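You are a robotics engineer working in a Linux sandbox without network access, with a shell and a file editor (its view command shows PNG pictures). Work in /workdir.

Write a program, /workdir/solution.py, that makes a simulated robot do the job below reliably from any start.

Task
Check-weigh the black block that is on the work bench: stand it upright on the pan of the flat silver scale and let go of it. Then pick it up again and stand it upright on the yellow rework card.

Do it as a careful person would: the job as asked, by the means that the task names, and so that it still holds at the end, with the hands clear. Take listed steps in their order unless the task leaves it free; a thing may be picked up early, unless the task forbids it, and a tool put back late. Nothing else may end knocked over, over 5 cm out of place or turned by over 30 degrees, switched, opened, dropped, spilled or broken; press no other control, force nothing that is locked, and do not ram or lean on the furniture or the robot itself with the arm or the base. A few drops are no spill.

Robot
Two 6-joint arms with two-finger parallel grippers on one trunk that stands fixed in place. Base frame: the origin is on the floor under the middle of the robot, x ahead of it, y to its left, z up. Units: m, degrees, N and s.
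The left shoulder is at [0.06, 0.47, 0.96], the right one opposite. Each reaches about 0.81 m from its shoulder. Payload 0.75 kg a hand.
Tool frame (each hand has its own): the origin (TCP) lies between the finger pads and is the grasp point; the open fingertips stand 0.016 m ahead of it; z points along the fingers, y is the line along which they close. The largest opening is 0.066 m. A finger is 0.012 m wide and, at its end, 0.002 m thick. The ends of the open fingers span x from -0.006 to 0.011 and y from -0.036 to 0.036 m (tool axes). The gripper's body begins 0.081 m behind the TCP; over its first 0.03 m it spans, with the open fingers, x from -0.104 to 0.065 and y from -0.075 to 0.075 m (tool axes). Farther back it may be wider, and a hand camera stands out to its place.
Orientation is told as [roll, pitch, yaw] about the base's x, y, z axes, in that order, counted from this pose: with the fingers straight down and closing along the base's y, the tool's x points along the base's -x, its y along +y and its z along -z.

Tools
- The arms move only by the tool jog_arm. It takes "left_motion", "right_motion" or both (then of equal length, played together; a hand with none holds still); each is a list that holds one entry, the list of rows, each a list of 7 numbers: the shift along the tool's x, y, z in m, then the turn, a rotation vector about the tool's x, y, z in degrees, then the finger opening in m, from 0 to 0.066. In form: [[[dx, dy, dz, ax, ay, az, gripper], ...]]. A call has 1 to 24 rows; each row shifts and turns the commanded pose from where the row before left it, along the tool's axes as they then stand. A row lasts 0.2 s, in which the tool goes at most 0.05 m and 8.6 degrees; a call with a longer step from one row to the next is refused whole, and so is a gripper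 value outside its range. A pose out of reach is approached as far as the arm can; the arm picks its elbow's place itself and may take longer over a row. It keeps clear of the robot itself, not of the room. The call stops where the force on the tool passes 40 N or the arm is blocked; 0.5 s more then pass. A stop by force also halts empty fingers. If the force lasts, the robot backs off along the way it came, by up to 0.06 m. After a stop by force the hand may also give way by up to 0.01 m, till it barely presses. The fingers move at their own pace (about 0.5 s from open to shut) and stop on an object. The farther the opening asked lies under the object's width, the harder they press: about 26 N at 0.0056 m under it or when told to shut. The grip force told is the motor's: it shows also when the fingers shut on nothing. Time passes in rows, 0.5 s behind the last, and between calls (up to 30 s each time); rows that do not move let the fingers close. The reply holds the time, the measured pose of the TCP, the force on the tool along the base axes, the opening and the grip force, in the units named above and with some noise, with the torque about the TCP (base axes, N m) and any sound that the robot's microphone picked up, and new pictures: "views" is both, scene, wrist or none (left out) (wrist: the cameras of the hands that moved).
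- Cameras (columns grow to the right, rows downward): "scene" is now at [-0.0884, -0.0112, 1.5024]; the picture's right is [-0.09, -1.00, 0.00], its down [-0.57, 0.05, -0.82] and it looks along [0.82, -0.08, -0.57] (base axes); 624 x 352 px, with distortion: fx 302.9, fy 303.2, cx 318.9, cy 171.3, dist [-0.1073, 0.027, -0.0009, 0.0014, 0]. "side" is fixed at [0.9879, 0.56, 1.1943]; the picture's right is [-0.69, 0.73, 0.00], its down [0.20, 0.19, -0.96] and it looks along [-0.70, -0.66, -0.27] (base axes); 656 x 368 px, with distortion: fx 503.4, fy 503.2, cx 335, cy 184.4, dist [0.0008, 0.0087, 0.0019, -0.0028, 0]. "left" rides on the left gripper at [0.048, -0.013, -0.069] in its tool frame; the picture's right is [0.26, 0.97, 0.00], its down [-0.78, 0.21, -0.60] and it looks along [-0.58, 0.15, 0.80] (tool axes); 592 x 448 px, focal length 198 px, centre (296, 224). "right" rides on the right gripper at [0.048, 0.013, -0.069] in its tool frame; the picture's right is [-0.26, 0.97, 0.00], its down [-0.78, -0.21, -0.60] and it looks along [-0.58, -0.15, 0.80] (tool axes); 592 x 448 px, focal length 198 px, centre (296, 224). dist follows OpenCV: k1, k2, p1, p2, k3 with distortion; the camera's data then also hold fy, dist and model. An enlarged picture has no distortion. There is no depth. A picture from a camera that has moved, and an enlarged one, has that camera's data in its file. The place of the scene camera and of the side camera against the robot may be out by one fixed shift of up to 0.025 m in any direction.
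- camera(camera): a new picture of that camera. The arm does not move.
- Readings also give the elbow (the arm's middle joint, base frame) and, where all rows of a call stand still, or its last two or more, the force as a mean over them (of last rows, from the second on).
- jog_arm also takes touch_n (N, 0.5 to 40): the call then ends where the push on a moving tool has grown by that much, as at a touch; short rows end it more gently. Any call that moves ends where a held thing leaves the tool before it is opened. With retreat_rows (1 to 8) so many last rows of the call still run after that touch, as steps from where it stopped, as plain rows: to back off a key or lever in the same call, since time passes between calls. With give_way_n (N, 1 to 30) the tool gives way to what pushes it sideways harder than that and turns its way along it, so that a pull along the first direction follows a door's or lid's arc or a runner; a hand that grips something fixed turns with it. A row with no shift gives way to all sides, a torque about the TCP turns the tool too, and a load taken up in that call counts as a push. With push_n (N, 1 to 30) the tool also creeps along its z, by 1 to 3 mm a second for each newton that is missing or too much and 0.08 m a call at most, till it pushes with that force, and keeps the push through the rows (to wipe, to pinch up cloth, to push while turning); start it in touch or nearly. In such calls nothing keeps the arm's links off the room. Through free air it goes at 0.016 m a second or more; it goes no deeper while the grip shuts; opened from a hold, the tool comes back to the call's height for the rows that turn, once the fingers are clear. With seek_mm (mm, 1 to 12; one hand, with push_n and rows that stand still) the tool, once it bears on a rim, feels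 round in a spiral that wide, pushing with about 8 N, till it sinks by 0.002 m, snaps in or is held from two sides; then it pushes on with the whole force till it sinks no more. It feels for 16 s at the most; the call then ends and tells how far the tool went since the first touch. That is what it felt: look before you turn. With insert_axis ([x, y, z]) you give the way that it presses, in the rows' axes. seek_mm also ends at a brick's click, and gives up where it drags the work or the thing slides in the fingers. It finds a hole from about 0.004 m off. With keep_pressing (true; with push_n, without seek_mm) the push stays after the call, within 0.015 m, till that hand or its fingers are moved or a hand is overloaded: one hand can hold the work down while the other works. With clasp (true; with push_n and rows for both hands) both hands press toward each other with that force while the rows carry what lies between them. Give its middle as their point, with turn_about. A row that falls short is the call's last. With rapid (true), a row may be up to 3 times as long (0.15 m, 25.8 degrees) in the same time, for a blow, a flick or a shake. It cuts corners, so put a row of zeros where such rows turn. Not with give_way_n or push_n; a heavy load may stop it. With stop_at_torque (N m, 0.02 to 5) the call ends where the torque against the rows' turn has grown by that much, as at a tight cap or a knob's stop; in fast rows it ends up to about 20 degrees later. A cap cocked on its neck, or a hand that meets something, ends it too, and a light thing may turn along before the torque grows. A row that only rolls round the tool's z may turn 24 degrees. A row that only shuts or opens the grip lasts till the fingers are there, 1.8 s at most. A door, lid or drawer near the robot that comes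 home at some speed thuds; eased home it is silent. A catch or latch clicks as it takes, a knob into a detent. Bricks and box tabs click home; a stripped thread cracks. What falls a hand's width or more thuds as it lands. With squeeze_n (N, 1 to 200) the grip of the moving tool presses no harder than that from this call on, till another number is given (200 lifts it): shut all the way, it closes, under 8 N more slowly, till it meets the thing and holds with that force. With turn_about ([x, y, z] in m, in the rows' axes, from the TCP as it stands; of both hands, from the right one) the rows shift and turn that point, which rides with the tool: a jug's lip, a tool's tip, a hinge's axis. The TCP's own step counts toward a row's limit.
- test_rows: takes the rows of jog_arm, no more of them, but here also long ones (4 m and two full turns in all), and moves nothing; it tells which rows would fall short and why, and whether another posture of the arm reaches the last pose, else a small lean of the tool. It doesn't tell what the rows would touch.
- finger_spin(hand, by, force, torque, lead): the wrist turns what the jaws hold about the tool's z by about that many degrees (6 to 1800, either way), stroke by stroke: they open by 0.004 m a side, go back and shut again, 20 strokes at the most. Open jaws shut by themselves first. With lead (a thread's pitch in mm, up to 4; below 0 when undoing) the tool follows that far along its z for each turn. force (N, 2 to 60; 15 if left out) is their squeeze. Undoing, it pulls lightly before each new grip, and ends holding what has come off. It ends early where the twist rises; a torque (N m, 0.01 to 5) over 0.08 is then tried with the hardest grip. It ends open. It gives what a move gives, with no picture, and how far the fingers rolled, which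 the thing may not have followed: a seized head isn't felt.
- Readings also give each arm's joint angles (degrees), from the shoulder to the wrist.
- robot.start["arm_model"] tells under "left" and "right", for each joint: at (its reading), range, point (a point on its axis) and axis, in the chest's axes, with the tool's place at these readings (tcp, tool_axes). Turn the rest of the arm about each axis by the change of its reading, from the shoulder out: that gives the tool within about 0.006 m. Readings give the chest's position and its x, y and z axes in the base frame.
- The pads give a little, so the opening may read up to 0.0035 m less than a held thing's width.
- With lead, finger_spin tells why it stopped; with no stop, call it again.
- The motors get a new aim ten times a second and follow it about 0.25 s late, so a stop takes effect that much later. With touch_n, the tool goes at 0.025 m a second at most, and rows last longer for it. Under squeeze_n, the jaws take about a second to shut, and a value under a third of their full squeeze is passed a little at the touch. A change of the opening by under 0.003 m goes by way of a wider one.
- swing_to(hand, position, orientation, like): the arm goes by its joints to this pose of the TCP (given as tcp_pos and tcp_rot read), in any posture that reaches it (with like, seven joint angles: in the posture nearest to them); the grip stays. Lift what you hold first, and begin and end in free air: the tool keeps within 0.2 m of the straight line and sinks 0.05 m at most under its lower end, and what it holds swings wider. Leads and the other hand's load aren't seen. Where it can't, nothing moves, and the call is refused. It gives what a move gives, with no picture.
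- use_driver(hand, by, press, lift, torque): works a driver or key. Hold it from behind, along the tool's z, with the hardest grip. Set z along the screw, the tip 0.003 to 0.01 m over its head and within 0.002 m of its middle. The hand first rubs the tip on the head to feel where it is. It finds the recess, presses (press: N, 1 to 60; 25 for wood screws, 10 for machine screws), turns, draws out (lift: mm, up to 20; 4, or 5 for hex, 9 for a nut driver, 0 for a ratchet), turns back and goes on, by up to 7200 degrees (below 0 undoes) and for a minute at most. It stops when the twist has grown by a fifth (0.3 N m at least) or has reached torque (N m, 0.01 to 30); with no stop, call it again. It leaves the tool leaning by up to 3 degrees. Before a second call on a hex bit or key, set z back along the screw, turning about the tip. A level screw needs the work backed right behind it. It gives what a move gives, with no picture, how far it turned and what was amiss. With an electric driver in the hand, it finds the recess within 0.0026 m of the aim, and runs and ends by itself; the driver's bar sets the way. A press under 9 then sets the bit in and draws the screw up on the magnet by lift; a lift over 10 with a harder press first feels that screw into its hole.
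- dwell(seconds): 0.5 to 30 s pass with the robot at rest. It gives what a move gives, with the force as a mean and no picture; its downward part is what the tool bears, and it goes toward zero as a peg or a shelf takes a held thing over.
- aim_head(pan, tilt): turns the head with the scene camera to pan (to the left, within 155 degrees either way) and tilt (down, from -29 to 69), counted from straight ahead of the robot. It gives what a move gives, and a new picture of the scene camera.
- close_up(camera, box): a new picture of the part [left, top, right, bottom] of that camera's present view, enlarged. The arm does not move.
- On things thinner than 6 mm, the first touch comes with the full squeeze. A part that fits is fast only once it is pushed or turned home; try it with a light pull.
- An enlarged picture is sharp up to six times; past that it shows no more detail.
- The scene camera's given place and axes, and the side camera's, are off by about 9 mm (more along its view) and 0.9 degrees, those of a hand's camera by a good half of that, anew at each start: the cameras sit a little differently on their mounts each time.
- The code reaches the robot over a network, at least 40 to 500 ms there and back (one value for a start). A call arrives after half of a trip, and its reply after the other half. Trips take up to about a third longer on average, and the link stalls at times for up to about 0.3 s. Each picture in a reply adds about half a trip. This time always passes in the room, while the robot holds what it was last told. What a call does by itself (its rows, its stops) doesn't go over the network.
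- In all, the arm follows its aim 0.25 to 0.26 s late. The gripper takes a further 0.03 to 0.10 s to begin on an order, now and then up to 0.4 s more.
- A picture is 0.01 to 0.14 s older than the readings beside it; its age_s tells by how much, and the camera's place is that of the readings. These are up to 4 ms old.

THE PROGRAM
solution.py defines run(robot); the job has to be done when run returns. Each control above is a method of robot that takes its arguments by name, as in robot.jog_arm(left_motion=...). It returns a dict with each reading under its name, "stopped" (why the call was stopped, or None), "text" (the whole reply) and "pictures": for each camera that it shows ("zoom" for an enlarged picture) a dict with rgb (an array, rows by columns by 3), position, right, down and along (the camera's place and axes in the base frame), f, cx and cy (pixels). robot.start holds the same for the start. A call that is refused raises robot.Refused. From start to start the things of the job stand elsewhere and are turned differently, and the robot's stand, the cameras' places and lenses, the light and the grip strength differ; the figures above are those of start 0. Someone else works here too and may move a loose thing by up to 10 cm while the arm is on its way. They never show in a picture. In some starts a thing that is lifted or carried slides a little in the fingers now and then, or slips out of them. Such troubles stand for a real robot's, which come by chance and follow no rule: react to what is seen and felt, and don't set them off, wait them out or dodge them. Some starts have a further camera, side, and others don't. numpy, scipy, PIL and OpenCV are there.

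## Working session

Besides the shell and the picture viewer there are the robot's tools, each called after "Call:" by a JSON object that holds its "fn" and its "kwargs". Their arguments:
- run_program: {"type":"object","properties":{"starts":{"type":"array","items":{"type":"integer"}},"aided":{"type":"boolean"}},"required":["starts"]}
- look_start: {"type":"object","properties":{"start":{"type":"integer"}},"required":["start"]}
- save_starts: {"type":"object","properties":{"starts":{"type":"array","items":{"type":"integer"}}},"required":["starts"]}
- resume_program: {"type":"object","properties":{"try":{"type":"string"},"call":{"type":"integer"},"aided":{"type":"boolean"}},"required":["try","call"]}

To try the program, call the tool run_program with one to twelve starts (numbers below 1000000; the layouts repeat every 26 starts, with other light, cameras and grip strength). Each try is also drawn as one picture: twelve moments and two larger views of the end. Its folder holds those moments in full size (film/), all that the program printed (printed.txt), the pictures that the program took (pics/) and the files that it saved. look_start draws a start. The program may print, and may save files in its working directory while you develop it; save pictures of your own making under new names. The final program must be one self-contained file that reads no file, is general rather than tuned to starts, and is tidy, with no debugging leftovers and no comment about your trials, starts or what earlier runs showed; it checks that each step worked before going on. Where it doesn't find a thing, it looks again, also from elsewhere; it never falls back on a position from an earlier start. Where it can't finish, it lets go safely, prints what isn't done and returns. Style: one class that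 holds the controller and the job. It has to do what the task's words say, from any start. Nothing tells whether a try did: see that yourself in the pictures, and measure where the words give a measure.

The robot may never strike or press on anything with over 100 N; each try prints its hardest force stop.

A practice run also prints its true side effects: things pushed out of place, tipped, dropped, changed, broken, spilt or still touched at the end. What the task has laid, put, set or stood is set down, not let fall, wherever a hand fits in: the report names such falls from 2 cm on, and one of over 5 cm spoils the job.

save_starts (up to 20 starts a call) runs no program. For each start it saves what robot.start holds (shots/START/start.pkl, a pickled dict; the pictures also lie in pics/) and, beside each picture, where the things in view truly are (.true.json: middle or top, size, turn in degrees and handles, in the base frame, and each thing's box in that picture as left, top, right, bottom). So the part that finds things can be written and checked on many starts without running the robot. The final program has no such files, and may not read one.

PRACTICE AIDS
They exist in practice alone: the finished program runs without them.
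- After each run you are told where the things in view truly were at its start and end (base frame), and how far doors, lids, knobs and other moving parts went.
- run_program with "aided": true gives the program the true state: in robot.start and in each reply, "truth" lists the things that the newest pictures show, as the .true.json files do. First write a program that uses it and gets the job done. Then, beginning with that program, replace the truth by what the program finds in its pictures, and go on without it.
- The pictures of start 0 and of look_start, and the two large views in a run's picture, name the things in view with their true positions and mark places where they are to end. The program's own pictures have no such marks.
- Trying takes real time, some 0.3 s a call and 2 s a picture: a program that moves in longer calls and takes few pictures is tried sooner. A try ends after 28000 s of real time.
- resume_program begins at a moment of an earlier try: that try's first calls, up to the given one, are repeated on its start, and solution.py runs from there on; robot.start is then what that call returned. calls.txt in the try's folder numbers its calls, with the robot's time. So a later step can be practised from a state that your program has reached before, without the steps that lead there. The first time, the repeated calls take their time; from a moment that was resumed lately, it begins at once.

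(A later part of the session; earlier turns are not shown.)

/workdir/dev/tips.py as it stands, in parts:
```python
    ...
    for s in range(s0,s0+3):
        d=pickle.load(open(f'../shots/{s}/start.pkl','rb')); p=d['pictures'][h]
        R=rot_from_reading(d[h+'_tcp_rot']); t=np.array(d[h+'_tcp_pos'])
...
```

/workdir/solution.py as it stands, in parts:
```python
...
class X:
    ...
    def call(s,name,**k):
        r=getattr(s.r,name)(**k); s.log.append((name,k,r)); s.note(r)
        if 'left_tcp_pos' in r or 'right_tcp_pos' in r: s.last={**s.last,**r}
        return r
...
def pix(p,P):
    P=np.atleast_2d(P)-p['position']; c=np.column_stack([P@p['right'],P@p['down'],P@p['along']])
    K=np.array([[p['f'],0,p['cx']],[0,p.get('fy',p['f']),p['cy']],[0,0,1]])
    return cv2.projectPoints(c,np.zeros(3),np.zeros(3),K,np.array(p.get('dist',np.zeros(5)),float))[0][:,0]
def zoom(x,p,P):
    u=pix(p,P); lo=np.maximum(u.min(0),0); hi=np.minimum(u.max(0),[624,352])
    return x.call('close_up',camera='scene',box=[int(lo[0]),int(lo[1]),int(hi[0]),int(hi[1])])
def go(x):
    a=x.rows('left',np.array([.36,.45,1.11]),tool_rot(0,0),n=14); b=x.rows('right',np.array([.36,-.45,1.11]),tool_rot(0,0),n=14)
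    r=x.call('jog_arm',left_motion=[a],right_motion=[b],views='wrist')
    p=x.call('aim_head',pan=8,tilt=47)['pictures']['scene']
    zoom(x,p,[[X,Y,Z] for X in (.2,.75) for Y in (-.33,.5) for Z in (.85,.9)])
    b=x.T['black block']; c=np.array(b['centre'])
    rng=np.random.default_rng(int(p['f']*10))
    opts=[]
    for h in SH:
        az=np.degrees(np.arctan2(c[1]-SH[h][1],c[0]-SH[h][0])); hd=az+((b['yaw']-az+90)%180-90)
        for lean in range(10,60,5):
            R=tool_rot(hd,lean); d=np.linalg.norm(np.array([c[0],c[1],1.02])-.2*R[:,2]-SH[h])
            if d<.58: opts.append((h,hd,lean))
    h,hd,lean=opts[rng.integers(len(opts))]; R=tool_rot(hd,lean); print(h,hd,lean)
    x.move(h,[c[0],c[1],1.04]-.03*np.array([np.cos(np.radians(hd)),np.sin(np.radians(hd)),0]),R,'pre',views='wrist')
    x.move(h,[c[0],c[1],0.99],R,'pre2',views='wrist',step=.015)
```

View /workdir/dev/s.png

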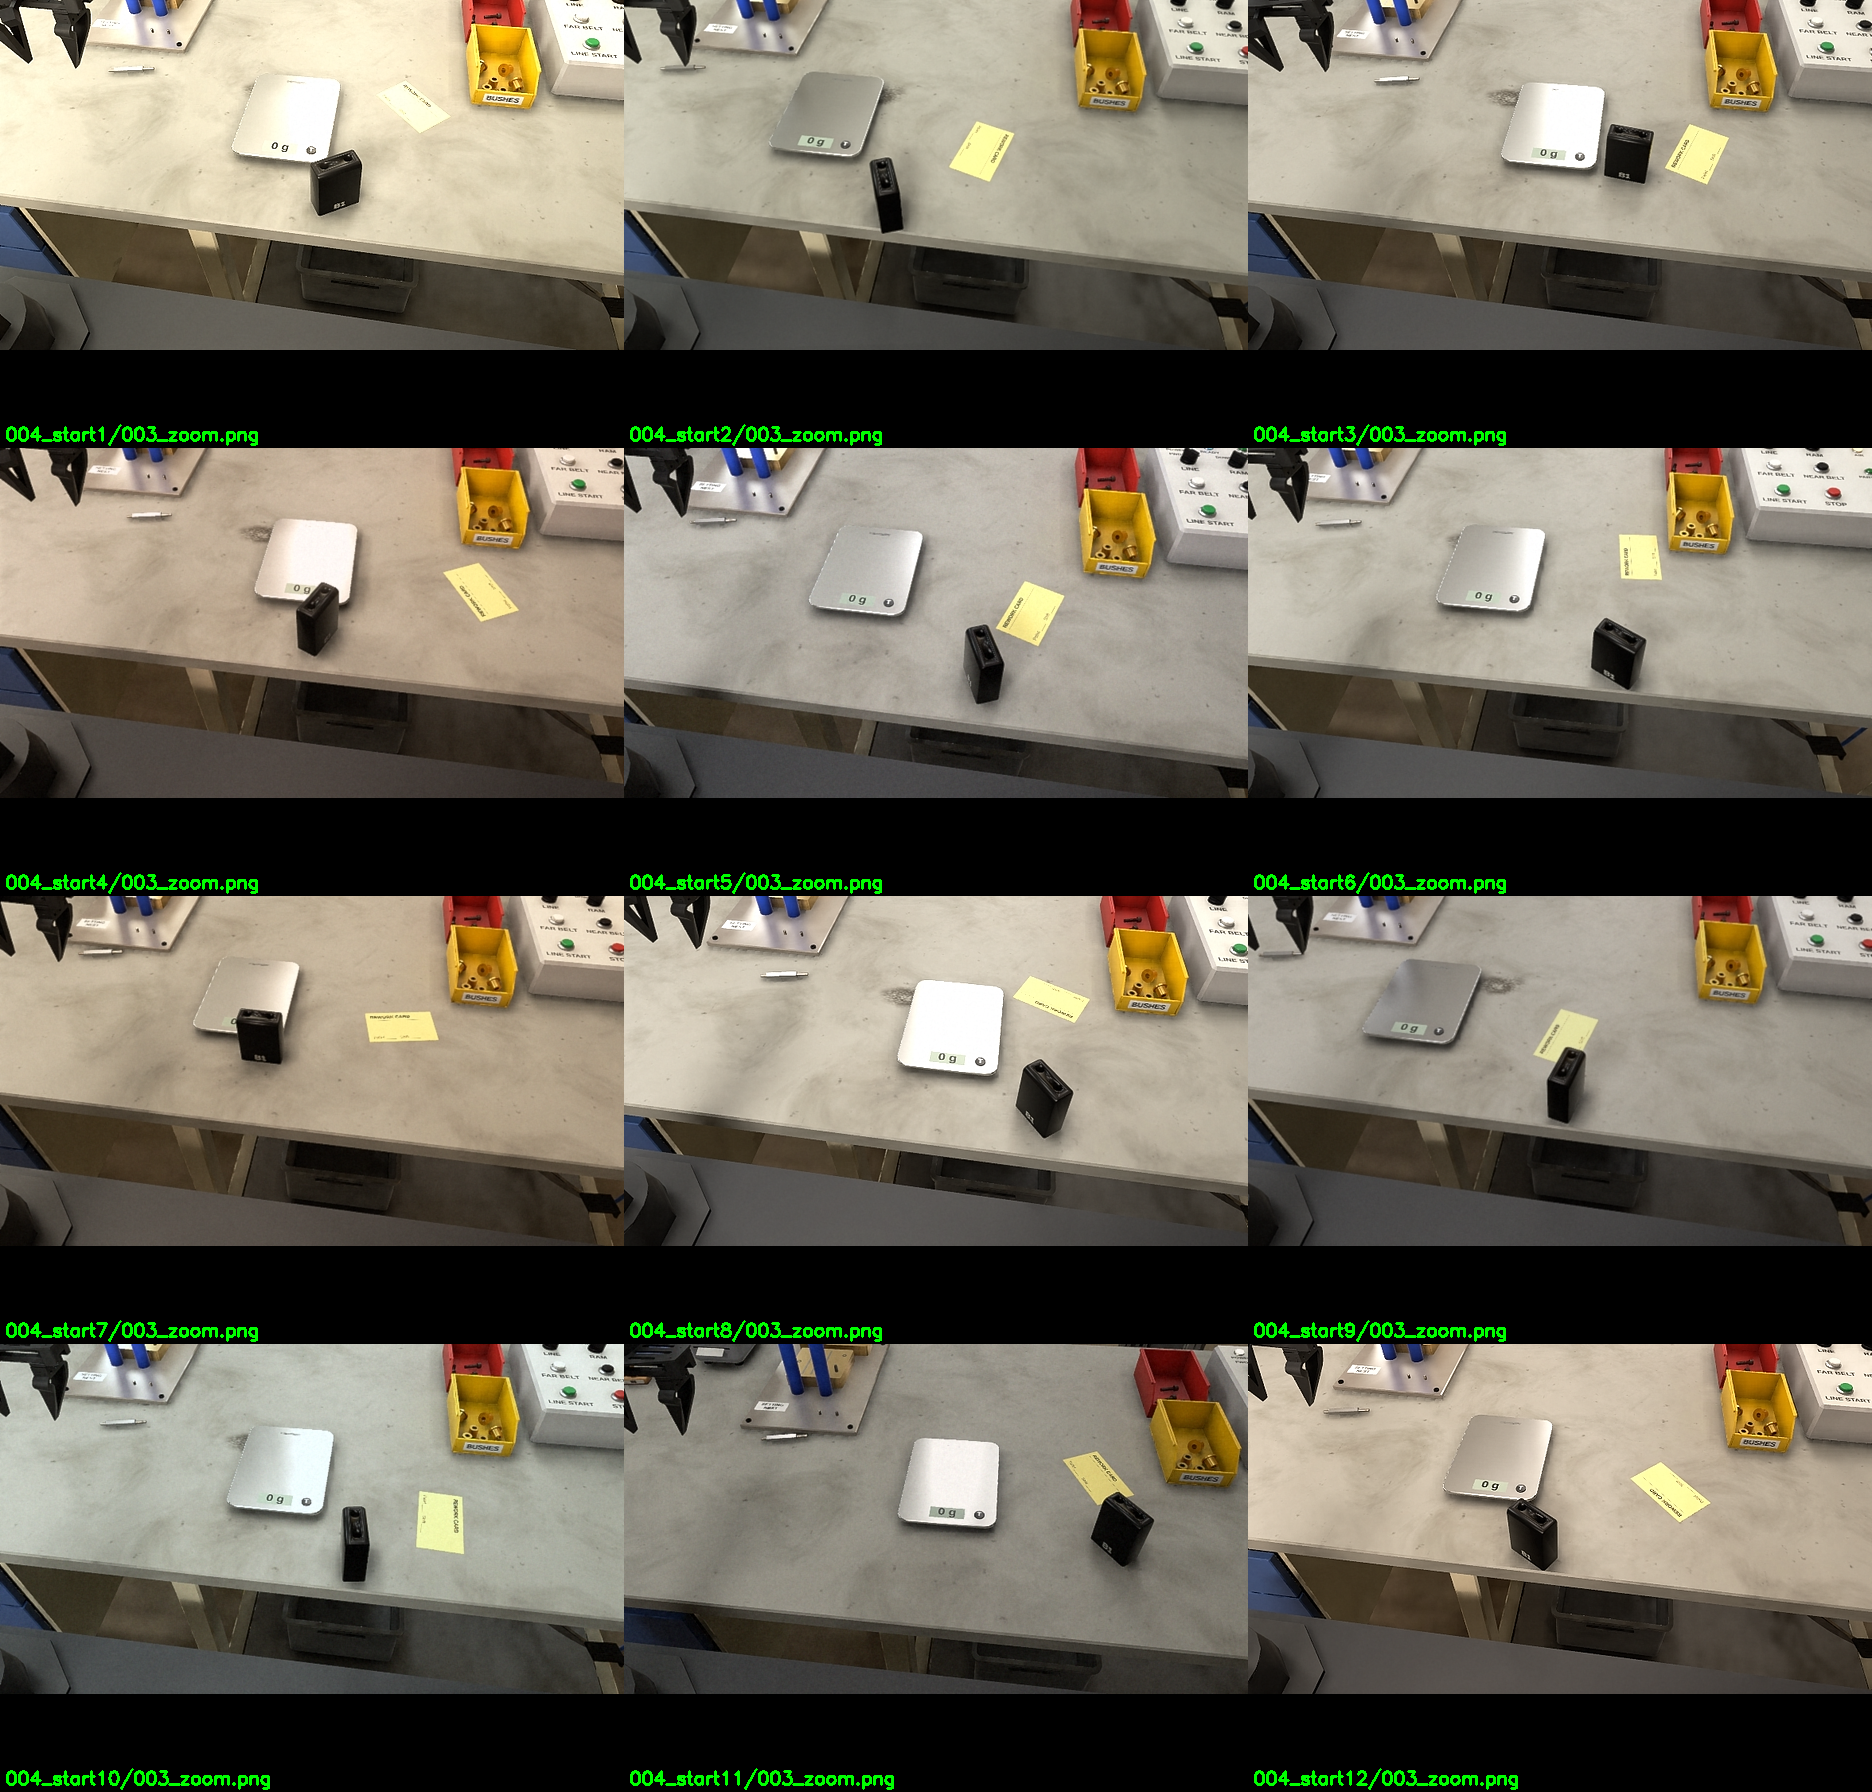

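View /workdir/dev/s2.png

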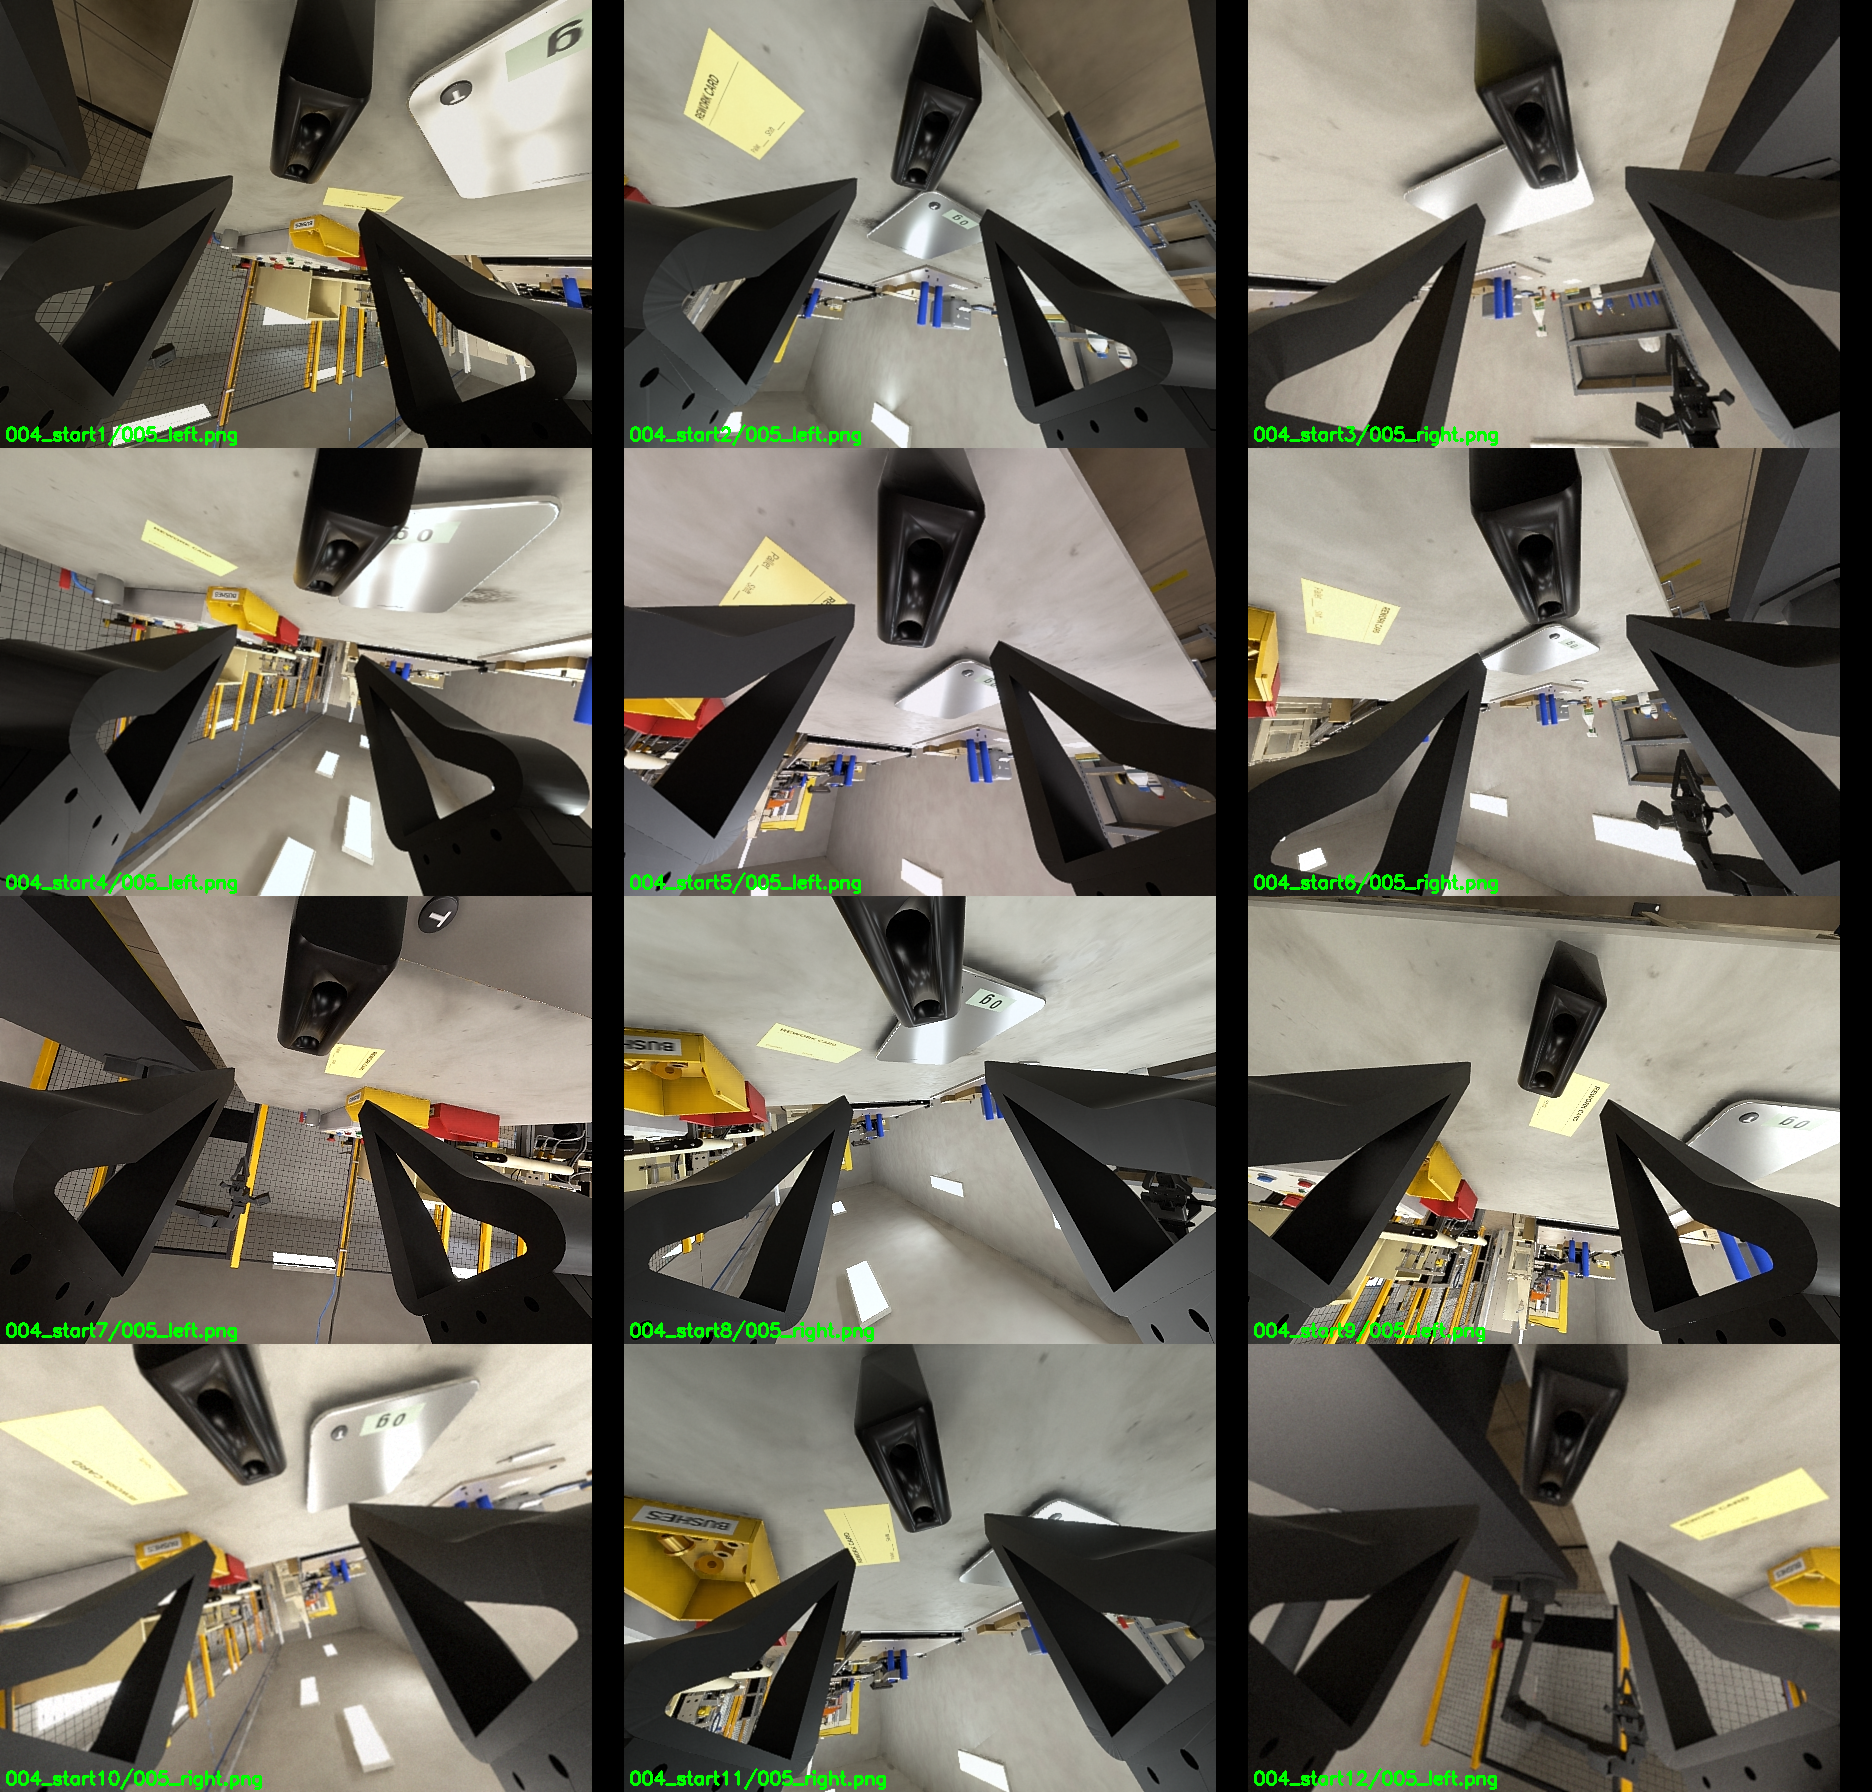

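```bash
cd /workdir/dev && cat > rect.py <<'E'
import pickle,cv2,numpy as np,sys
from kin import *
def view(p): return dict(p,axes=np.array([p['right'],p['down'],p['along']]))
def project(v,P):
    c=(np.asarray(P)-v['position'])@v['axes'].T
    return c[...,:2]/c[...,2:]*v['f']+[v['cx'],v['cy']]
L=pickle.load(open('../runs/003_start0/log.pkl','rb'))
v=view(L[-1][2]['pictures']['zoom'])
xs=np.arange(0.65,0.33,-.0005); ys=np.arange(0.42,0.14,-.0005)
X,Y=np.meshgrid(xs,ys,indexing='ij'); uv=project(v,np.dstack([X,Y,0*X+.868])).astype(np.float32)
a=cv2.remap(v['rgb'][:,:,::-1],uv[...,0],uv[...,1],cv2.INTER_CUBIC)
for i in range(0,640,20): cv2.line(a,(0,i),(6 if i%100 else 14,i),(0,0,255)); cv2.line(a,(i,0),(i,6 if i%100 else 14),(0,0,255))
b=cv2.resize(v['rgb'][20:230,210:394,::-1],None,fx=640/210,fy=640/210,interpolation=cv2.INTER_CUBIC); b=(255*(b/255.)**.6).astype(np.uint8)
c=cv2.resize(L[5][2]['pictures']['left']['rgb'][20:230,210:350,::-1],None,fx=640/210,fy=640/210,interpolation=cv2.INTER_CUBIC); c=(255*(c/255.)**.6).astype(np.uint8)
cv2.imwrite('s.png',np.hstack([a,b[:640],c[:640]]))
for s in range(1,13):
    L=pickle.load(open(f'../runs/004_start{s}/log.pkl','rb')); p=L[2][2]['pictures']['scene']['rgb']; z=L[3][2]['pictures']['zoom']['rgb']
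    print(s,p.mean().round(),np.percentile(p.mean(2),[50,90,98]).round(),z.mean().round(),z[120:200,50:200].mean((0,1)).round(), L[0][2]['pictures']['scene']['rgb'].mean().round())
E
python3 rect.py
```

```text
1 154.0 [167. 246. 255.] 160.0 [236. 225. 194.] 127.0
2 121.0 [120. 206. 233.] 127.0 [174. 171. 152.] 102.0
3 117.0 [ 97. 204. 242.] 132.0 [186. 179. 161.] 103.0
4 108.0 [ 86. 196. 226.] 123.0 [189. 170. 148.] 90.0
5 129.0 [124. 220. 246.] 136.0 [171. 166. 157.] 106.0
6 125.0 [117. 206. 242.] 133.0 [180. 174. 160.] 111.0
7 105.0 [ 93. 182. 214.] 121.0 [175. 160. 136.] 103.0
8 139.0 [135. 231. 254.] 145.0 [196. 187. 169.] 119.0
9 105.0 [ 91. 178. 216.] 115.0 [150. 145. 135.] 99.0
10 127.0 [125. 211. 247.] 134.0 [179. 183. 171.] 119.0
11 111.0 [122. 172. 223.] 109.0 [135. 132. 121.] 99.0
12 124.0 [116. 204. 238.] 132.0 [198. 183. 161.] 122.0
```

View /workdir/dev/s.png

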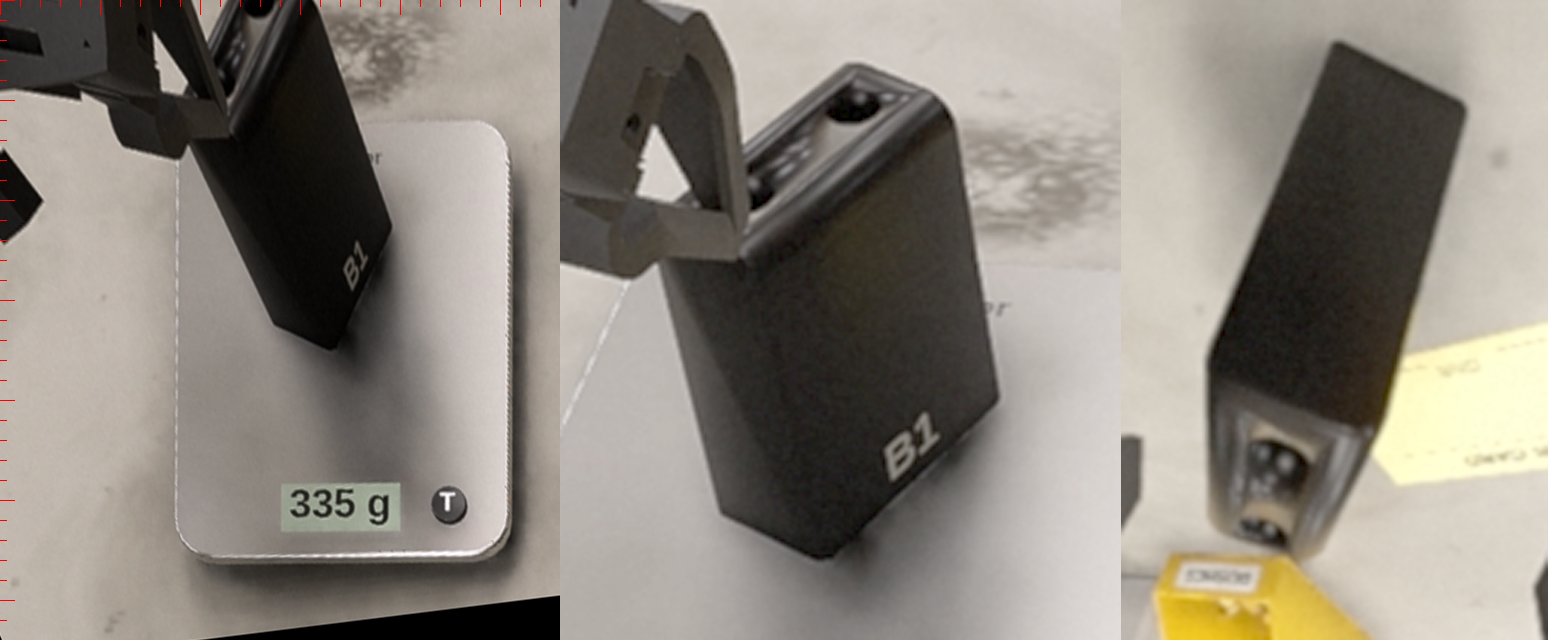

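```bash
cd /workdir/dev && cat > p0_head.py <<'E'
"""Check-weigh the black block on the scale, then stand it on the rework card.

Lengths are in m, angles in degrees, all in the robot's base frame. A pose is a
pair (position, rotation matrix). A thing's origin is the middle of its foot,
or of its top face if it is flat; its x runs along its longer side.
"""
import cv2
import numpy as np
from scipy.spatial.transform import Rotation

BENCH_Z = 0.85
WORK_AREA = ((0.18, 0.76), (-0.34, 0.52))
BLOCK = np.array([0.072, 0.036, 0.096])
CARD = np.array([0.127, 0.076])
SCALE = np.array([0.22, 0.17])
SCALE_HEIGHT = 0.018
PAN = np.array([0.140, 0.146])
PAN_OFFSET = 0.018
DISPLAY = ((-0.086, 0.0), (0.024, 0.060))
TARE_BUTTON = ((-0.086, -0.055), (0.018, 0.018))

UP = np.array([0.0, 0.0, 1.0])
FINGERS_DOWN = np.diag([-1.0, 1.0, -1.0])
FINGERTIP = np.array([[0.0095, 0.0460, -0.009], [0.0050, 0.033, 0.016],
                      [-0.0050, 0.033, 0.016], [-0.0110, 0.033, -0.009]])


class CheckWeigher:
E
cat > p1_geom.py <<'E'
    # ------------------------------------------------------------ geometry

    @staticmethod
    def turn(yaw):
        return Rotation.from_euler("z", yaw, degrees=True).as_matrix()

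    @staticmethod
    def yaw_of(axis):
        return float(np.degrees(np.arctan2(axis[1], axis[0])))

    @staticmethod
    def wrap(angle, period=360.0):
        return (angle + period / 2) % period - period / 2

    @staticmethod
    def grid(*axes):
        return np.stack(np.meshgrid(*axes, indexing="ij"), -1).reshape(-1, len(axes))

    @staticmethod
    def rounded_rectangle(size, radius, z=0.0):
        points = []
        for corner, signs in enumerate([(1, 1), (-1, 1), (-1, -1), (1, -1)]):
            centre = (np.asarray(size) / 2 - radius) * signs
            for angle in np.radians(90 * corner + np.linspace(0, 90, 4)):
                points.append([*(centre + radius * np.array([np.cos(angle), np.sin(angle)])), z])
        return np.array(points)

    @classmethod
    def block_shape(cls):
        """The block's hull: upright edges and top edges are rounded."""
        rings = [(0.0, 0.0005), (0.0, BLOCK[2] - 0.005), (0.0015, BLOCK[2] - 0.0015), (0.005, BLOCK[2])]
        return np.vstack([cls.rounded_rectangle(BLOCK[:2] - 2 * inset, 0.002, z) for inset, z in rings])

E
cat > p2_vision.py <<'E'
    # ------------------------------------------------------------ pictures

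    @staticmethod
    def view_of(picture):
        """A picture with its camera's axes and the channels that things are told by."""
        rgb = cv2.GaussianBlur(picture["rgb"].astype(np.float32), (0, 0), 0.8)
        grey = rgb.mean(axis=2)
        pale = rgb[grey >= np.percentile(grey, 60)]
        red, green, blue = np.moveaxis(rgb / np.median(pale, axis=0), 2, 0)
        level = (red + green + blue) / 3 + 0.1
        yellow = np.where(level > 0.4, (np.minimum(red, green) - blue) / level, 0)
        return dict(picture, axes=np.array([picture["right"], picture["down"], picture["along"]]),
                    grey=grey, pale=float(np.median(pale)),
                    unyellow=np.float32(1 - np.clip(np.where(yellow < 0.65, yellow, 0), 0, 0.4)),
                    green=np.float32((green - (red + blue) / 2) / level))

    @staticmethod
    def project(view, points):
        local = (np.asarray(points) - view["position"]) @ view["axes"].T
        return local[..., :2] / np.maximum(local[..., 2:], 0.005) * view["f"] + [view["cx"], view["cy"]]

    @staticmethod
    def on_level(view, ray, z):
        """Where a ray from the camera meets the height z."""
        return view["position"] + ray * (z - view["position"][2]) / ray[2]

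    @staticmethod
    def sample(image, pixels):
        """The image's values at these pixels, NaN outside of it."""
        pixels = np.float32(pixels)
        return cv2.remap(image, pixels[..., 0], pixels[..., 1], cv2.INTER_LINEAR,
                         borderMode=cv2.BORDER_CONSTANT, borderValue=np.nan)

    @classmethod
    def outline(cls, view, parts, pose, spacing=4.0):
        """Points along the silhouettes of convex parts, and their outward normals in the picture."""
        points, normals = [], []
        for part in parts:
            placed = pose[0] + part @ pose[1].T
            pixels = cls.project(view, placed)
            ring = cv2.convexHull(np.float32(pixels), returnPoints=False)[:, 0]
            start, end = ring, np.roll(ring, -1)
            edges = pixels[end] - pixels[start]
            lengths = np.linalg.norm(edges, axis=1) + 1e-9
            ends = np.cumsum(lengths)
            along = np.arange(spacing / 2, ends[-1], max(spacing, ends[-1] / 200))
            i = np.searchsorted(ends, along)
            back = ((ends[i] - along) / lengths[i])[:, None]
            points.append(placed[start[i]] * back + placed[end[i]] * (1 - back))
            normals.append(edges[i, ::-1] * [1, -1] / lengths[i, None])
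        return np.vstack(points), np.vstack(normals)

    @staticmethod
    def contrast(view, channel, inner, outer):
        """How plain a step from inside a thing to outside is, from 0 to 1."""
        if channel == "unyellow":
            return np.clip((outer - inner) / 0.15, 0, 1)
        if channel == "edge":
            return np.clip(np.abs(outer - inner) / (0.2 * view["pale"]), 0, 1)
        dark = np.clip(2 - inner / (0.35 * view["pale"]), 0, 1)
        return dark * np.clip(2 * (outer - inner) / (outer + inner + 0.1 * view["pale"]), 0, 1)

    @classmethod
    def channel_image(cls, view, channel):
        image = view["unyellow" if channel == "unyellow" else "grey"]
        return np.where(view["hidden"], np.float32(np.nan), image) if "hidden" in view else image

    @classmethod
    def scan(cls, view, parts, pose, shifts, gap=4.0):
        """The shifted pose whose silhouette best frames something dark, and its score."""
        image = cls.channel_image(view, "dark")
        points, normals = cls.outline(view, parts, pose, spacing=6.0)
        pixels = cls.project(view, points + shifts[:, None])
        steps = cls.contrast(view, "dark", cls.sample(image, pixels - gap * normals),
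                             cls.sample(image, pixels + gap * normals))
        scores = np.nan_to_num(steps, nan=0.25).mean(axis=1)
        best = int(np.argmax(scores))
        return (pose[0] + shifts[best], pose[1]), float(scores[best])

    @classmethod
    def nearest_edges(cls, view, channel, pixels, normals, reach):
        """For each outline point: the distance to the plainest edge along its normal, and its contrast."""
        steps = np.arange(-reach - 2.0, reach + 2.1, 0.5)
        profile = cls.sample(cls.channel_image(view, channel), pixels[:, None] + normals[:, None] * steps[:, None])
        seen = np.isfinite(profile[:, np.abs(steps) <= 3]).all(axis=1)
        plain = np.nan_to_num(cls.contrast(view, channel, profile[:, :-8], profile[:, 8:]))
        slope = np.nan_to_num(profile[:, 6:-2] - profile[:, 2:-6])
        slope = np.abs(slope) if channel == "edge" else np.maximum(slope, 0)
        steps = steps[4:-4]
        best = np.argmax(plain * np.sqrt(slope) * np.exp(-0.5 * (steps / reach) ** 2), axis=1)
        peak = slope ** 3 * (np.abs(steps - steps[best, None]) <= 1.5) + 1e-12
        offsets = (peak * steps).sum(axis=1) / peak.sum(axis=1)
        return offsets, plain[np.arange(len(best)), best] * seen, seen

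    @classmethod
    def fit(cls, view, channel, parts, pose, slack, reaches=(10, 8, 6, 4, 3, 3)):
        """Move a pose till the silhouette lies on the picture's edges.

        slack holds how far it may be off: three shifts and three turns. Returns
        the pose and the share of the visible outline that lies on an edge.
        """
        slack = np.concatenate([slack[:3], np.radians(slack[3:])])
        (position, rotation), moved, share = pose, np.zeros(6), 0.0
        for reach in reaches:
            points, normals = cls.outline(view, parts, (position, rotation))
            pixels = cls.project(view, points)
            offsets, plain, seen = cls.nearest_edges(view, channel, pixels, normals, reach)
            if seen.sum() < 12:
                return pose, 0.0
            share = float(((plain > 0.25) & (np.abs(offsets) < 1.5)).sum() / seen.sum())
            nudges = [np.broadcast_to(axis, points.shape) for axis in np.eye(3)]
            nudges += [np.cross(axis, points - position) for axis in np.eye(3)]
            slopes = np.column_stack([((cls.project(view, points + 1e-5 * nudge) - pixels) * normals).sum(axis=1)
                                      for nudge in nudges]) / 1e-5
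            step = np.zeros(6)
            for _ in range(6):
                weights = 0.3 * plain / (1 + ((offsets - slopes @ step) / (0.35 * reach)) ** 2) ** 2
                step = np.linalg.solve(slopes.T * weights @ slopes + np.diag(slack ** -2),
                                       slopes.T * weights @ offsets - moved / slack ** 2)
            moved += step
            position, rotation = position + step[:3], Rotation.from_rotvec(step[3:]).as_matrix() @ rotation
        return (position, rotation), share

    @classmethod
    def top_view(cls, view, image, z, area, cell):
        """The picture as seen from straight above: rows run along x, columns along y."""
        xs, ys = (np.arange(*span, cell) for span in area)
        points = cls.grid(xs, ys, [z]).reshape(len(xs), len(ys), 3)
        return cls.sample(image, cls.project(view, points)), points

    @classmethod
    def stencil(cls, yaw, cell, centre, size, radius=0.001):
        """A top-view mask of a rounded rectangle on a thing that is turned by yaw."""
        half = int(0.16 / cell)
        corners = (cls.rounded_rectangle(size, radius) + [*centre, 0]) @ cls.turn(yaw).T
        mask = np.zeros((2 * half + 1, 2 * half + 1), np.uint8)
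        cv2.fillPoly(mask, [np.int32((corners[:, 1::-1] / cell + half) * 16)], 255, cv2.LINE_AA, 4)
        return np.float32(mask) / 255

    @staticmethod
    def mean_under(image, mask):
        return cv2.filter2D(image, -1, mask / np.abs(mask).sum(), borderType=cv2.BORDER_CONSTANT)

    @classmethod
    def best_match(cls, points, yaws, score_map):
        """The pose at the highest of the top-view scores over all yaws."""
        best = (-np.inf, None)
        for yaw in yaws:
            scores = score_map(yaw)
            at = np.unravel_index(np.argmax(scores), scores.shape)
            if scores[at] > best[0]:
                best = (float(scores[at]), (points[at], cls.turn(yaw)))
        return best

    @classmethod
    def levelled(cls, view, pose, z):
        """A fitted pose, slid along the line of sight to its known height."""
        return cls.on_level(view, pose[0] - view["position"], z), pose[1]

    @classmethod
    def find_card(cls, view, area=WORK_AREA):
        cell = 0.003
        top, points = cls.top_view(view, view["unyellow"], BENCH_Z, area, cell)
        yellow = np.nan_to_num(1 - top)

        def score_map(yaw):
            face = cls.stencil(yaw, cell, (0, 0), CARD)
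            border = cls.stencil(yaw, cell, (0, 0), CARD + 0.03) - face
            return cls.mean_under(yellow, face) - cls.mean_under(yellow, border)

        score, pose = cls.best_match(points, range(0, 180, 5), score_map)
        pose, share = cls.fit(view, "unyellow", [cls.rounded_rectangle(CARD, 0.0)], pose,
                              [0.03, 0.03, 0.02, 0.5, 0.5, 10])
        cls.dbg = (score, share, pose[0][2] - BENCH_Z)
        return cls.levelled(view, pose, BENCH_Z) if score > 0.02 and share > 0.45 else None

    @classmethod
    def find_scale(cls, view, area=WORK_AREA):
        """The scale is told by its rim, its green display and its dark button together."""
        cell, z = 0.0025, BENCH_Z + SCALE_HEIGHT
        grey, points = cls.top_view(view, view["grey"] / view["pale"], z, area, cell)
        lit = np.float32(np.nan_to_num(grey) > 0.35)
        grey = np.nan_to_num(grey, nan=1.0)
        green = np.clip(np.nan_to_num(cls.top_view(view, view["green"], z, area, cell)[0]) / 0.05, -1, 1) * lit
        across = [cv2.Sobel(grey, -1, dy, dx) / 8 for dx, dy in ((1, 0), (0, 1))]
        clear = cv2.erode(lit, np.ones((5, 5)))

        def score_map(yaw):
            cos, sin = np.cos(np.radians(yaw)), np.sin(np.radians(yaw))
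            lengthwise = np.abs(across[0] * cos + across[1] * sin)
            crosswise = np.abs(across[1] * cos - across[0] * sin)
            ridge = cv2.GaussianBlur(np.tanh((lengthwise - crosswise) / 0.02) * clear, (0, 0), 1.2)
            ends, sides = (cls.stencil(yaw, cell, (0, 0), SCALE + grow + 0.005)
                           - cls.stencil(yaw, cell, (0, 0), SCALE + grow * [1, 1] + shrink)
                           for grow, shrink in ((np.array([0, -0.04]), [-0.005, 0.005]),
                                                (np.array([-0.04, 0]), [0.005, -0.005])))
            score = cls.mean_under(ridge, ends - sides) + 0.03 * cos
            for image, (centre, size), weight in ((green, DISPLAY, 0.25), (1 - np.minimum(grey, 1.3), TARE_BUTTON, 0.3)):
                mark = cls.stencil(yaw, cell, centre, size, 0.006)
                border = cls.stencil(yaw, cell, centre, np.add(size, 0.016), 0.006) - mark
                score += weight * (cls.mean_under(image, mark) - cls.mean_under(image, border))
            return score

        score, pose = cls.best_match(points, range(0, 360, 5), score_map)
        pose, share = cls.fit(view, "edge", [cls.rounded_rectangle(SCALE, 0.018)], pose,
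                              [0.03, 0.03, 0.02, 0.5, 0.5, 10], reaches=(6, 5, 4, 3, 3))
        cls.dbg = (score, share, pose[0][2] - z)
        return cls.levelled(view, pose, z) if score > 0.3 and share > 0.3 else None

    @classmethod
    def find_block(cls, view, area=WORK_AREA):
        """The block's pose, standing or lying, from the dark spots of its size."""
        middle = np.array([np.mean(area[0]), np.mean(area[1]), BENCH_Z])
        size = view["f"] * BLOCK[1] / np.linalg.norm(middle - view["position"])
        dark = np.float32(view["grey"] < 0.4 * view["pale"])
        spots = cv2.GaussianBlur(dark, (0, 0), 0.5 * size) - cv2.GaussianBlur(dark, (0, 0), 1.5 * size)
        peaks = np.argwhere((spots == cv2.dilate(spots, np.ones((15, 15)))) & (spots > 0.25))
        shifts = cls.grid(np.arange(-0.016, 0.017, 0.004), np.arange(-0.016, 0.017, 0.004), [0.0])
        shape, best = [cls.block_shape()], (0.0, None)
        for row, column in sorted(peaks, key=lambda at: -spots[tuple(at)])[:5]:
            ray = np.array([column - view["cx"], row - view["cy"], view["f"]]) @ view["axes"]
            for lie, height in (((0, 0), BLOCK[2]), ((0, 90), BLOCK[0]), ((90, 0), BLOCK[1])):
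                centre = cls.on_level(view, ray, BENCH_Z + height / 2)
                if not all(low <= value <= high for value, (low, high) in zip(centre, area)):
                    continue
                turns = [Rotation.from_euler("xyz", [*lie, yaw], degrees=True).as_matrix() for yaw in range(0, 180, 10)]
                trials = [cls.scan(view, shape, (centre - rotation[:, 2] * BLOCK[2] / 2, rotation), shifts, 0.12 * size)
                          for rotation in turns]
                for pose, _ in sorted(trials, key=lambda trial: -trial[1])[:3]:
                    pose, share = cls.fit(view, "dark", shape, pose, [0.03, 0.03, 0.015, 0.5, 0.5, 15])
                    if share > best[0]:
                        best = (share, pose)
        cls.dbg = best[0]
        return best[1] if best[0] > 0.6 else None

E
cat > tv.py <<'E'
import pickle,sys,time,glob,numpy as np,cv2
exec(open('p0_head.py').read()+open('p1_geom.py').read()+open('p2_vision.py').read())
C=CheckWeigher
np.set_printoptions(precision=1,suppress=True)
def things(L,k):
    T={}
    for n,a,r in L[:k+1]:
        t=r.get('truth') or []
        for x in (t['things'] if isinstance(t,dict) else t): T[x['name']]=x
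    return T
if __name__=='__main__':
  for s in range(1,13):
    L=pickle.load(open(f'../runs/004_start{s}/log.pkl','rb')); T=things(L,3); v=C.view_of(L[3][2]['pictures']['zoom'])
    out=f'{s:2d}'
    for f,n,y0 in ((C.find_card,'rework card',0),(C.find_scale,'parts scale',90),(C.find_block,'black block',0)):
        t=time.time(); p=f(v); t=time.time()-t
        out+=f' | {np.round(C.dbg,2).tolist()} {t:.1f}s '
        if p is None: out+='NONE'; continue
        e=(p[0]-T[n]['centre'])*1000
        if n=='black block': e[2]+=48
        out+=f"{e} {C.wrap(C.yaw_of(p[1][:,0])-T[n]['yaw']-y0,360 if y0 else 180):.1f} {p[1][2,2]:.2f}"
    print(out)
E
python3 tv.py
```

```text
 1 | [0.19, 0.45, -0.0] 0.3s [ 105.5 -194.4    0. ] 37.7 1.00 | [0.84, 0.86, -0.0] 2.2s [  4.8 -19.1   9. ] -0.6 1.00 | 1.0 0.1s [ 10.1 -17.2  -8.3] -0.0 1.00
 2 | [0.22, 1.0, 0.01] 0.3s [-1.6  5.6  0. ] 0.5 1.00 | [0.86, 0.92, -0.01] 2.3s [-5.2  0.3  9. ] -0.3 1.00 | 1.0 0.2s [ 6.7  5.6 -8.9] -1.8 1.00
 3 | [0.2, 1.0, 0.01] 0.3s [-0.2 -5.5  0. ] 0.3 1.00 | [0.94, 1.0, -0.02] 2.2s [ -7.1 -10.3   9. ] 0.2 1.00 | 1.0 0.2s [ 12.4  -7.6 -15.8] 1.2 1.00
 4 | [0.18, 0.98, 0.03] 0.3s [29.1 -8.4  0. ] 0.8 1.00 | [1.02, 0.94, -0.0] 2.2s [24.  -7.1  9. ] 0.4 1.00 | 0.96 0.1s [28.9 -8.  -4.5] 1.2 1.00
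 5 | [0.26, 1.0, 0.02] 0.3s [-3.   4.3  0. ] -0.3 1.00 | [0.99, 0.87, 0.0] 2.2s [-4.6  5.   9. ] 0.1 1.00 | 0.82 0.2s [-1.4  5.2 -5. ] -0.7 1.00
 6 | [0.19, 0.4, -0.0] 0.3s NONE | [0.91, 0.79, -0.01] 2.2s [-9.9 17.   9. ] 1.5 1.00 | 1.0 0.1s [ 13.7  14.9 -19.9] 1.4 1.00
 7 | [0.19, 1.0, 0.01] 0.3s [-2.2 15.2  0. ] 0.3 1.00 | [0.61, 0.72, -0.01] 2.2s [-4.2 10.5  9. ] 0.3 1.00 | 0.85 0.1s [ 15.2  14.5 -17. ] 0.7 1.00
 8 | [0.16, 0.41, 0.01] 0.3s NONE | [1.18, 1.0, 0.0] 1.9s [31.5 -4.9  9. ] -0.2 1.00 | 1.0 0.2s [29.9 -6.7 -1.8] -0.6 1.00
 9 | [0.19, 0.35, -0.0] 0.2s NONE | [0.73, 0.88, 0.0] 1.7s [ 9.8 16.3  9. ] -0.5 1.00 | 0.9 0.2s [12.3 16.9 -4.7] 1.4 1.00
10 | [0.2, 1.0, 0.01] 0.2s [-7.2 12.2  0. ] 0.3 1.00 | [1.0, 0.92, -0.01] 1.6s [-14.2  10.5   9. ] 0.8 1.00 | 0.98 0.1s [-35.8   4.3  23.2] 75.3 -0.00
11 | [0.28, 0.9, 0.0] 0.2s [-25.9   4.3   0. ] 2.4 1.00 | [0.81, 1.0, -0.02] 1.6s [-35.6  -2.    9. ] 1.6 1.00 | 1.0 0.1s [ -8.   -4.8 -15.3] 2.8 1.00
12 | [0.16, 1.0, 0.02] 0.2s [12.   8.8  0. ] 0.3 1.00 | [0.95, 0.91, -0.0] 1.9s [8.8 8.  9. ] 0.3 1.00 | 0.88 0.1s [15.7  7.7 -6.8] -0.2 1.00
```

```bash
cd /workdir/dev && cat > t2.py <<'E'
from tv import *
np.set_printoptions(precision=2,suppress=True)
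for s in range(1,13):
    L=pickle.load(open(f'../runs/004_start{s}/log.pkl','rb')); T=things(L,3); v=C.view_of(L[3][2]['pictures']['zoom'])
    rgb=cv2.GaussianBlur(v['rgb'].astype(np.float32),(0,0),.8); g=rgb.mean(2); w=np.median(rgb[g>=np.percentile(g,60)],axis=0)
    n=rgb/w; lev=n.mean(2)+.1; y=(np.minimum(n[...,0],n[...,1])-n[...,2])/lev
    u,r=C.project(v,T['rework card']['centre']).astype(int)
    card=np.median(n[r-8:r+8,u-8:u+8].reshape(-1,3),axis=0); yc=np.median(y[r-8:r+8,u-8:u+8])
    m=(y>.2); m[r-45:r+45,u-48:u+48]=0; m[200:]=0
    print(s,w.round(),'card',card,round(float(yc),2),'B/G',round(float(card[2]/card[1]),2),'bin y',np.percentile(y[m],[5,25,50,75]),'B/G',np.percentile((n[...,2]/n[...,1])[m],[25,50,75,95]))
E
python3 t2.py
```

```text
1 [246. 235. 204.] card [1.03 1.08 1.13] -0.08 B/G 1.04 bin y [0.3  0.55 0.75 1.01] B/G [0.04 0.25 0.46 0.65]
2 [187. 183. 163.] card [1.36 1.39 1.01] 0.26 B/G 0.73 bin y [0.28 0.53 0.76 0.98] B/G [0.03 0.22 0.46 0.67]
3 [195. 188. 170.] card [1.31 1.34 0.99] 0.24 B/G 0.74 bin y [0.28 0.54 0.74 0.99] B/G [0.03 0.23 0.46 0.68]
4 [197. 177. 153.] card [1.25 1.3  0.98] 0.22 B/G 0.76 bin y [0.3  0.61 0.81 1.02] B/G [0.02 0.17 0.4  0.65]
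5 [186. 180. 170.] card [1.37 1.4  0.97] 0.3 B/G 0.69 bin y [0.29 0.56 0.74 1.  ] B/G [0.04 0.24 0.43 0.68]
6 [193. 188. 174.] card [1.31 1.35 1.01] 0.23 B/G 0.75 bin y [0.28 0.55 0.83 1.01] B/G [0.02 0.15 0.44 0.68]
7 [190. 173. 148.] card [1.34 1.38 1.02] 0.24 B/G 0.74 bin y [0.29 0.57 0.76 0.99] B/G [0.03 0.21 0.43 0.66]
8 [209. 200. 181.] card [1.09 1.12 0.98] 0.16 B/G 0.87 bin y [0.28 0.58 0.75 0.99] B/G [0.02 0.23 0.41 0.67]
9 [170. 164. 152.] card [1.34 1.37 1.07] 0.2 B/G 0.78 bin y [0.29 0.53 0.74 0.99] B/G [0.03 0.24 0.46 0.66]
10 [185. 189. 177.] card [1.3  1.31 0.99] 0.24 B/G 0.75 bin y [0.28 0.54 0.75 0.98] B/G [0.03 0.23 0.46 0.68]
11 [146. 142. 131.] card [1.5  1.42 0.93] 0.36 B/G 0.65 bin y [0.23 0.48 0.74 0.94] B/G [0.03 0.27 0.47 0.75]
12 [205. 190. 168.] card [1.24 1.34 1.  ] 0.19 B/G 0.75 bin y [0.29 0.56 0.75 0.97] B/G [0.03 0.22 0.43 0.66]
```

```bash
cd /workdir && python3 - <<'E'
import pickle,numpy as np
print([(s,int(np.percentile(pickle.load(open(f'shots/{s}/start.pkl','rb'))['pictures']['scene']['rgb'][...,1],88))) for s in range(40)])
s=open('solution.py').read()
s=s[:s.index("    b=x.T['black block']; c=np.array(b['centre'])\n    rng")]+'''
    c=np.array(x.T['rework card']['centre'])
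    for tilt in (47,35,22,60):
        p=x.call('aim_head',pan=8,tilt=tilt)['pictures']['scene']
        r=zoom(x,p,c+np.array([[X,Y,0] for X in (-.12,.12) for Y in (-.15,.15)]))
        z=r['pictures']['zoom']; u,v=pix(z,c)[0].astype(int)
        print(tilt,np.median(z['rgb'][v-20:v+20,u-20:u+20].reshape(-1,3),axis=0),np.median(z['rgb'].reshape(-1,3),axis=0),z['rgb'].shape)
'''
open('solution.py','w').write(s)
E
```

```text
[(0, 195), (1, 246), (2, 195), (3, 192), (4, 179), (5, 213), (6, 201), (7, 183), (8, 223), (9, 174), (10, 207), (11, 168), (12, 203), (13, 185), (14, 198), (15, 205), (16, 211), (17, 181), (18, 191), (19, 202), (20, 179), (21, 221), (22, 186), (23, 179), (24, 184), (25, 193), (26, 197), (27, 188), (28, 167), (29, 182), (30, 157), (31, 212), (32, 174), (33, 210), (34, 199), (35, 203), (36, 226), (37, 215), (38, 163), (39, 208)]
```

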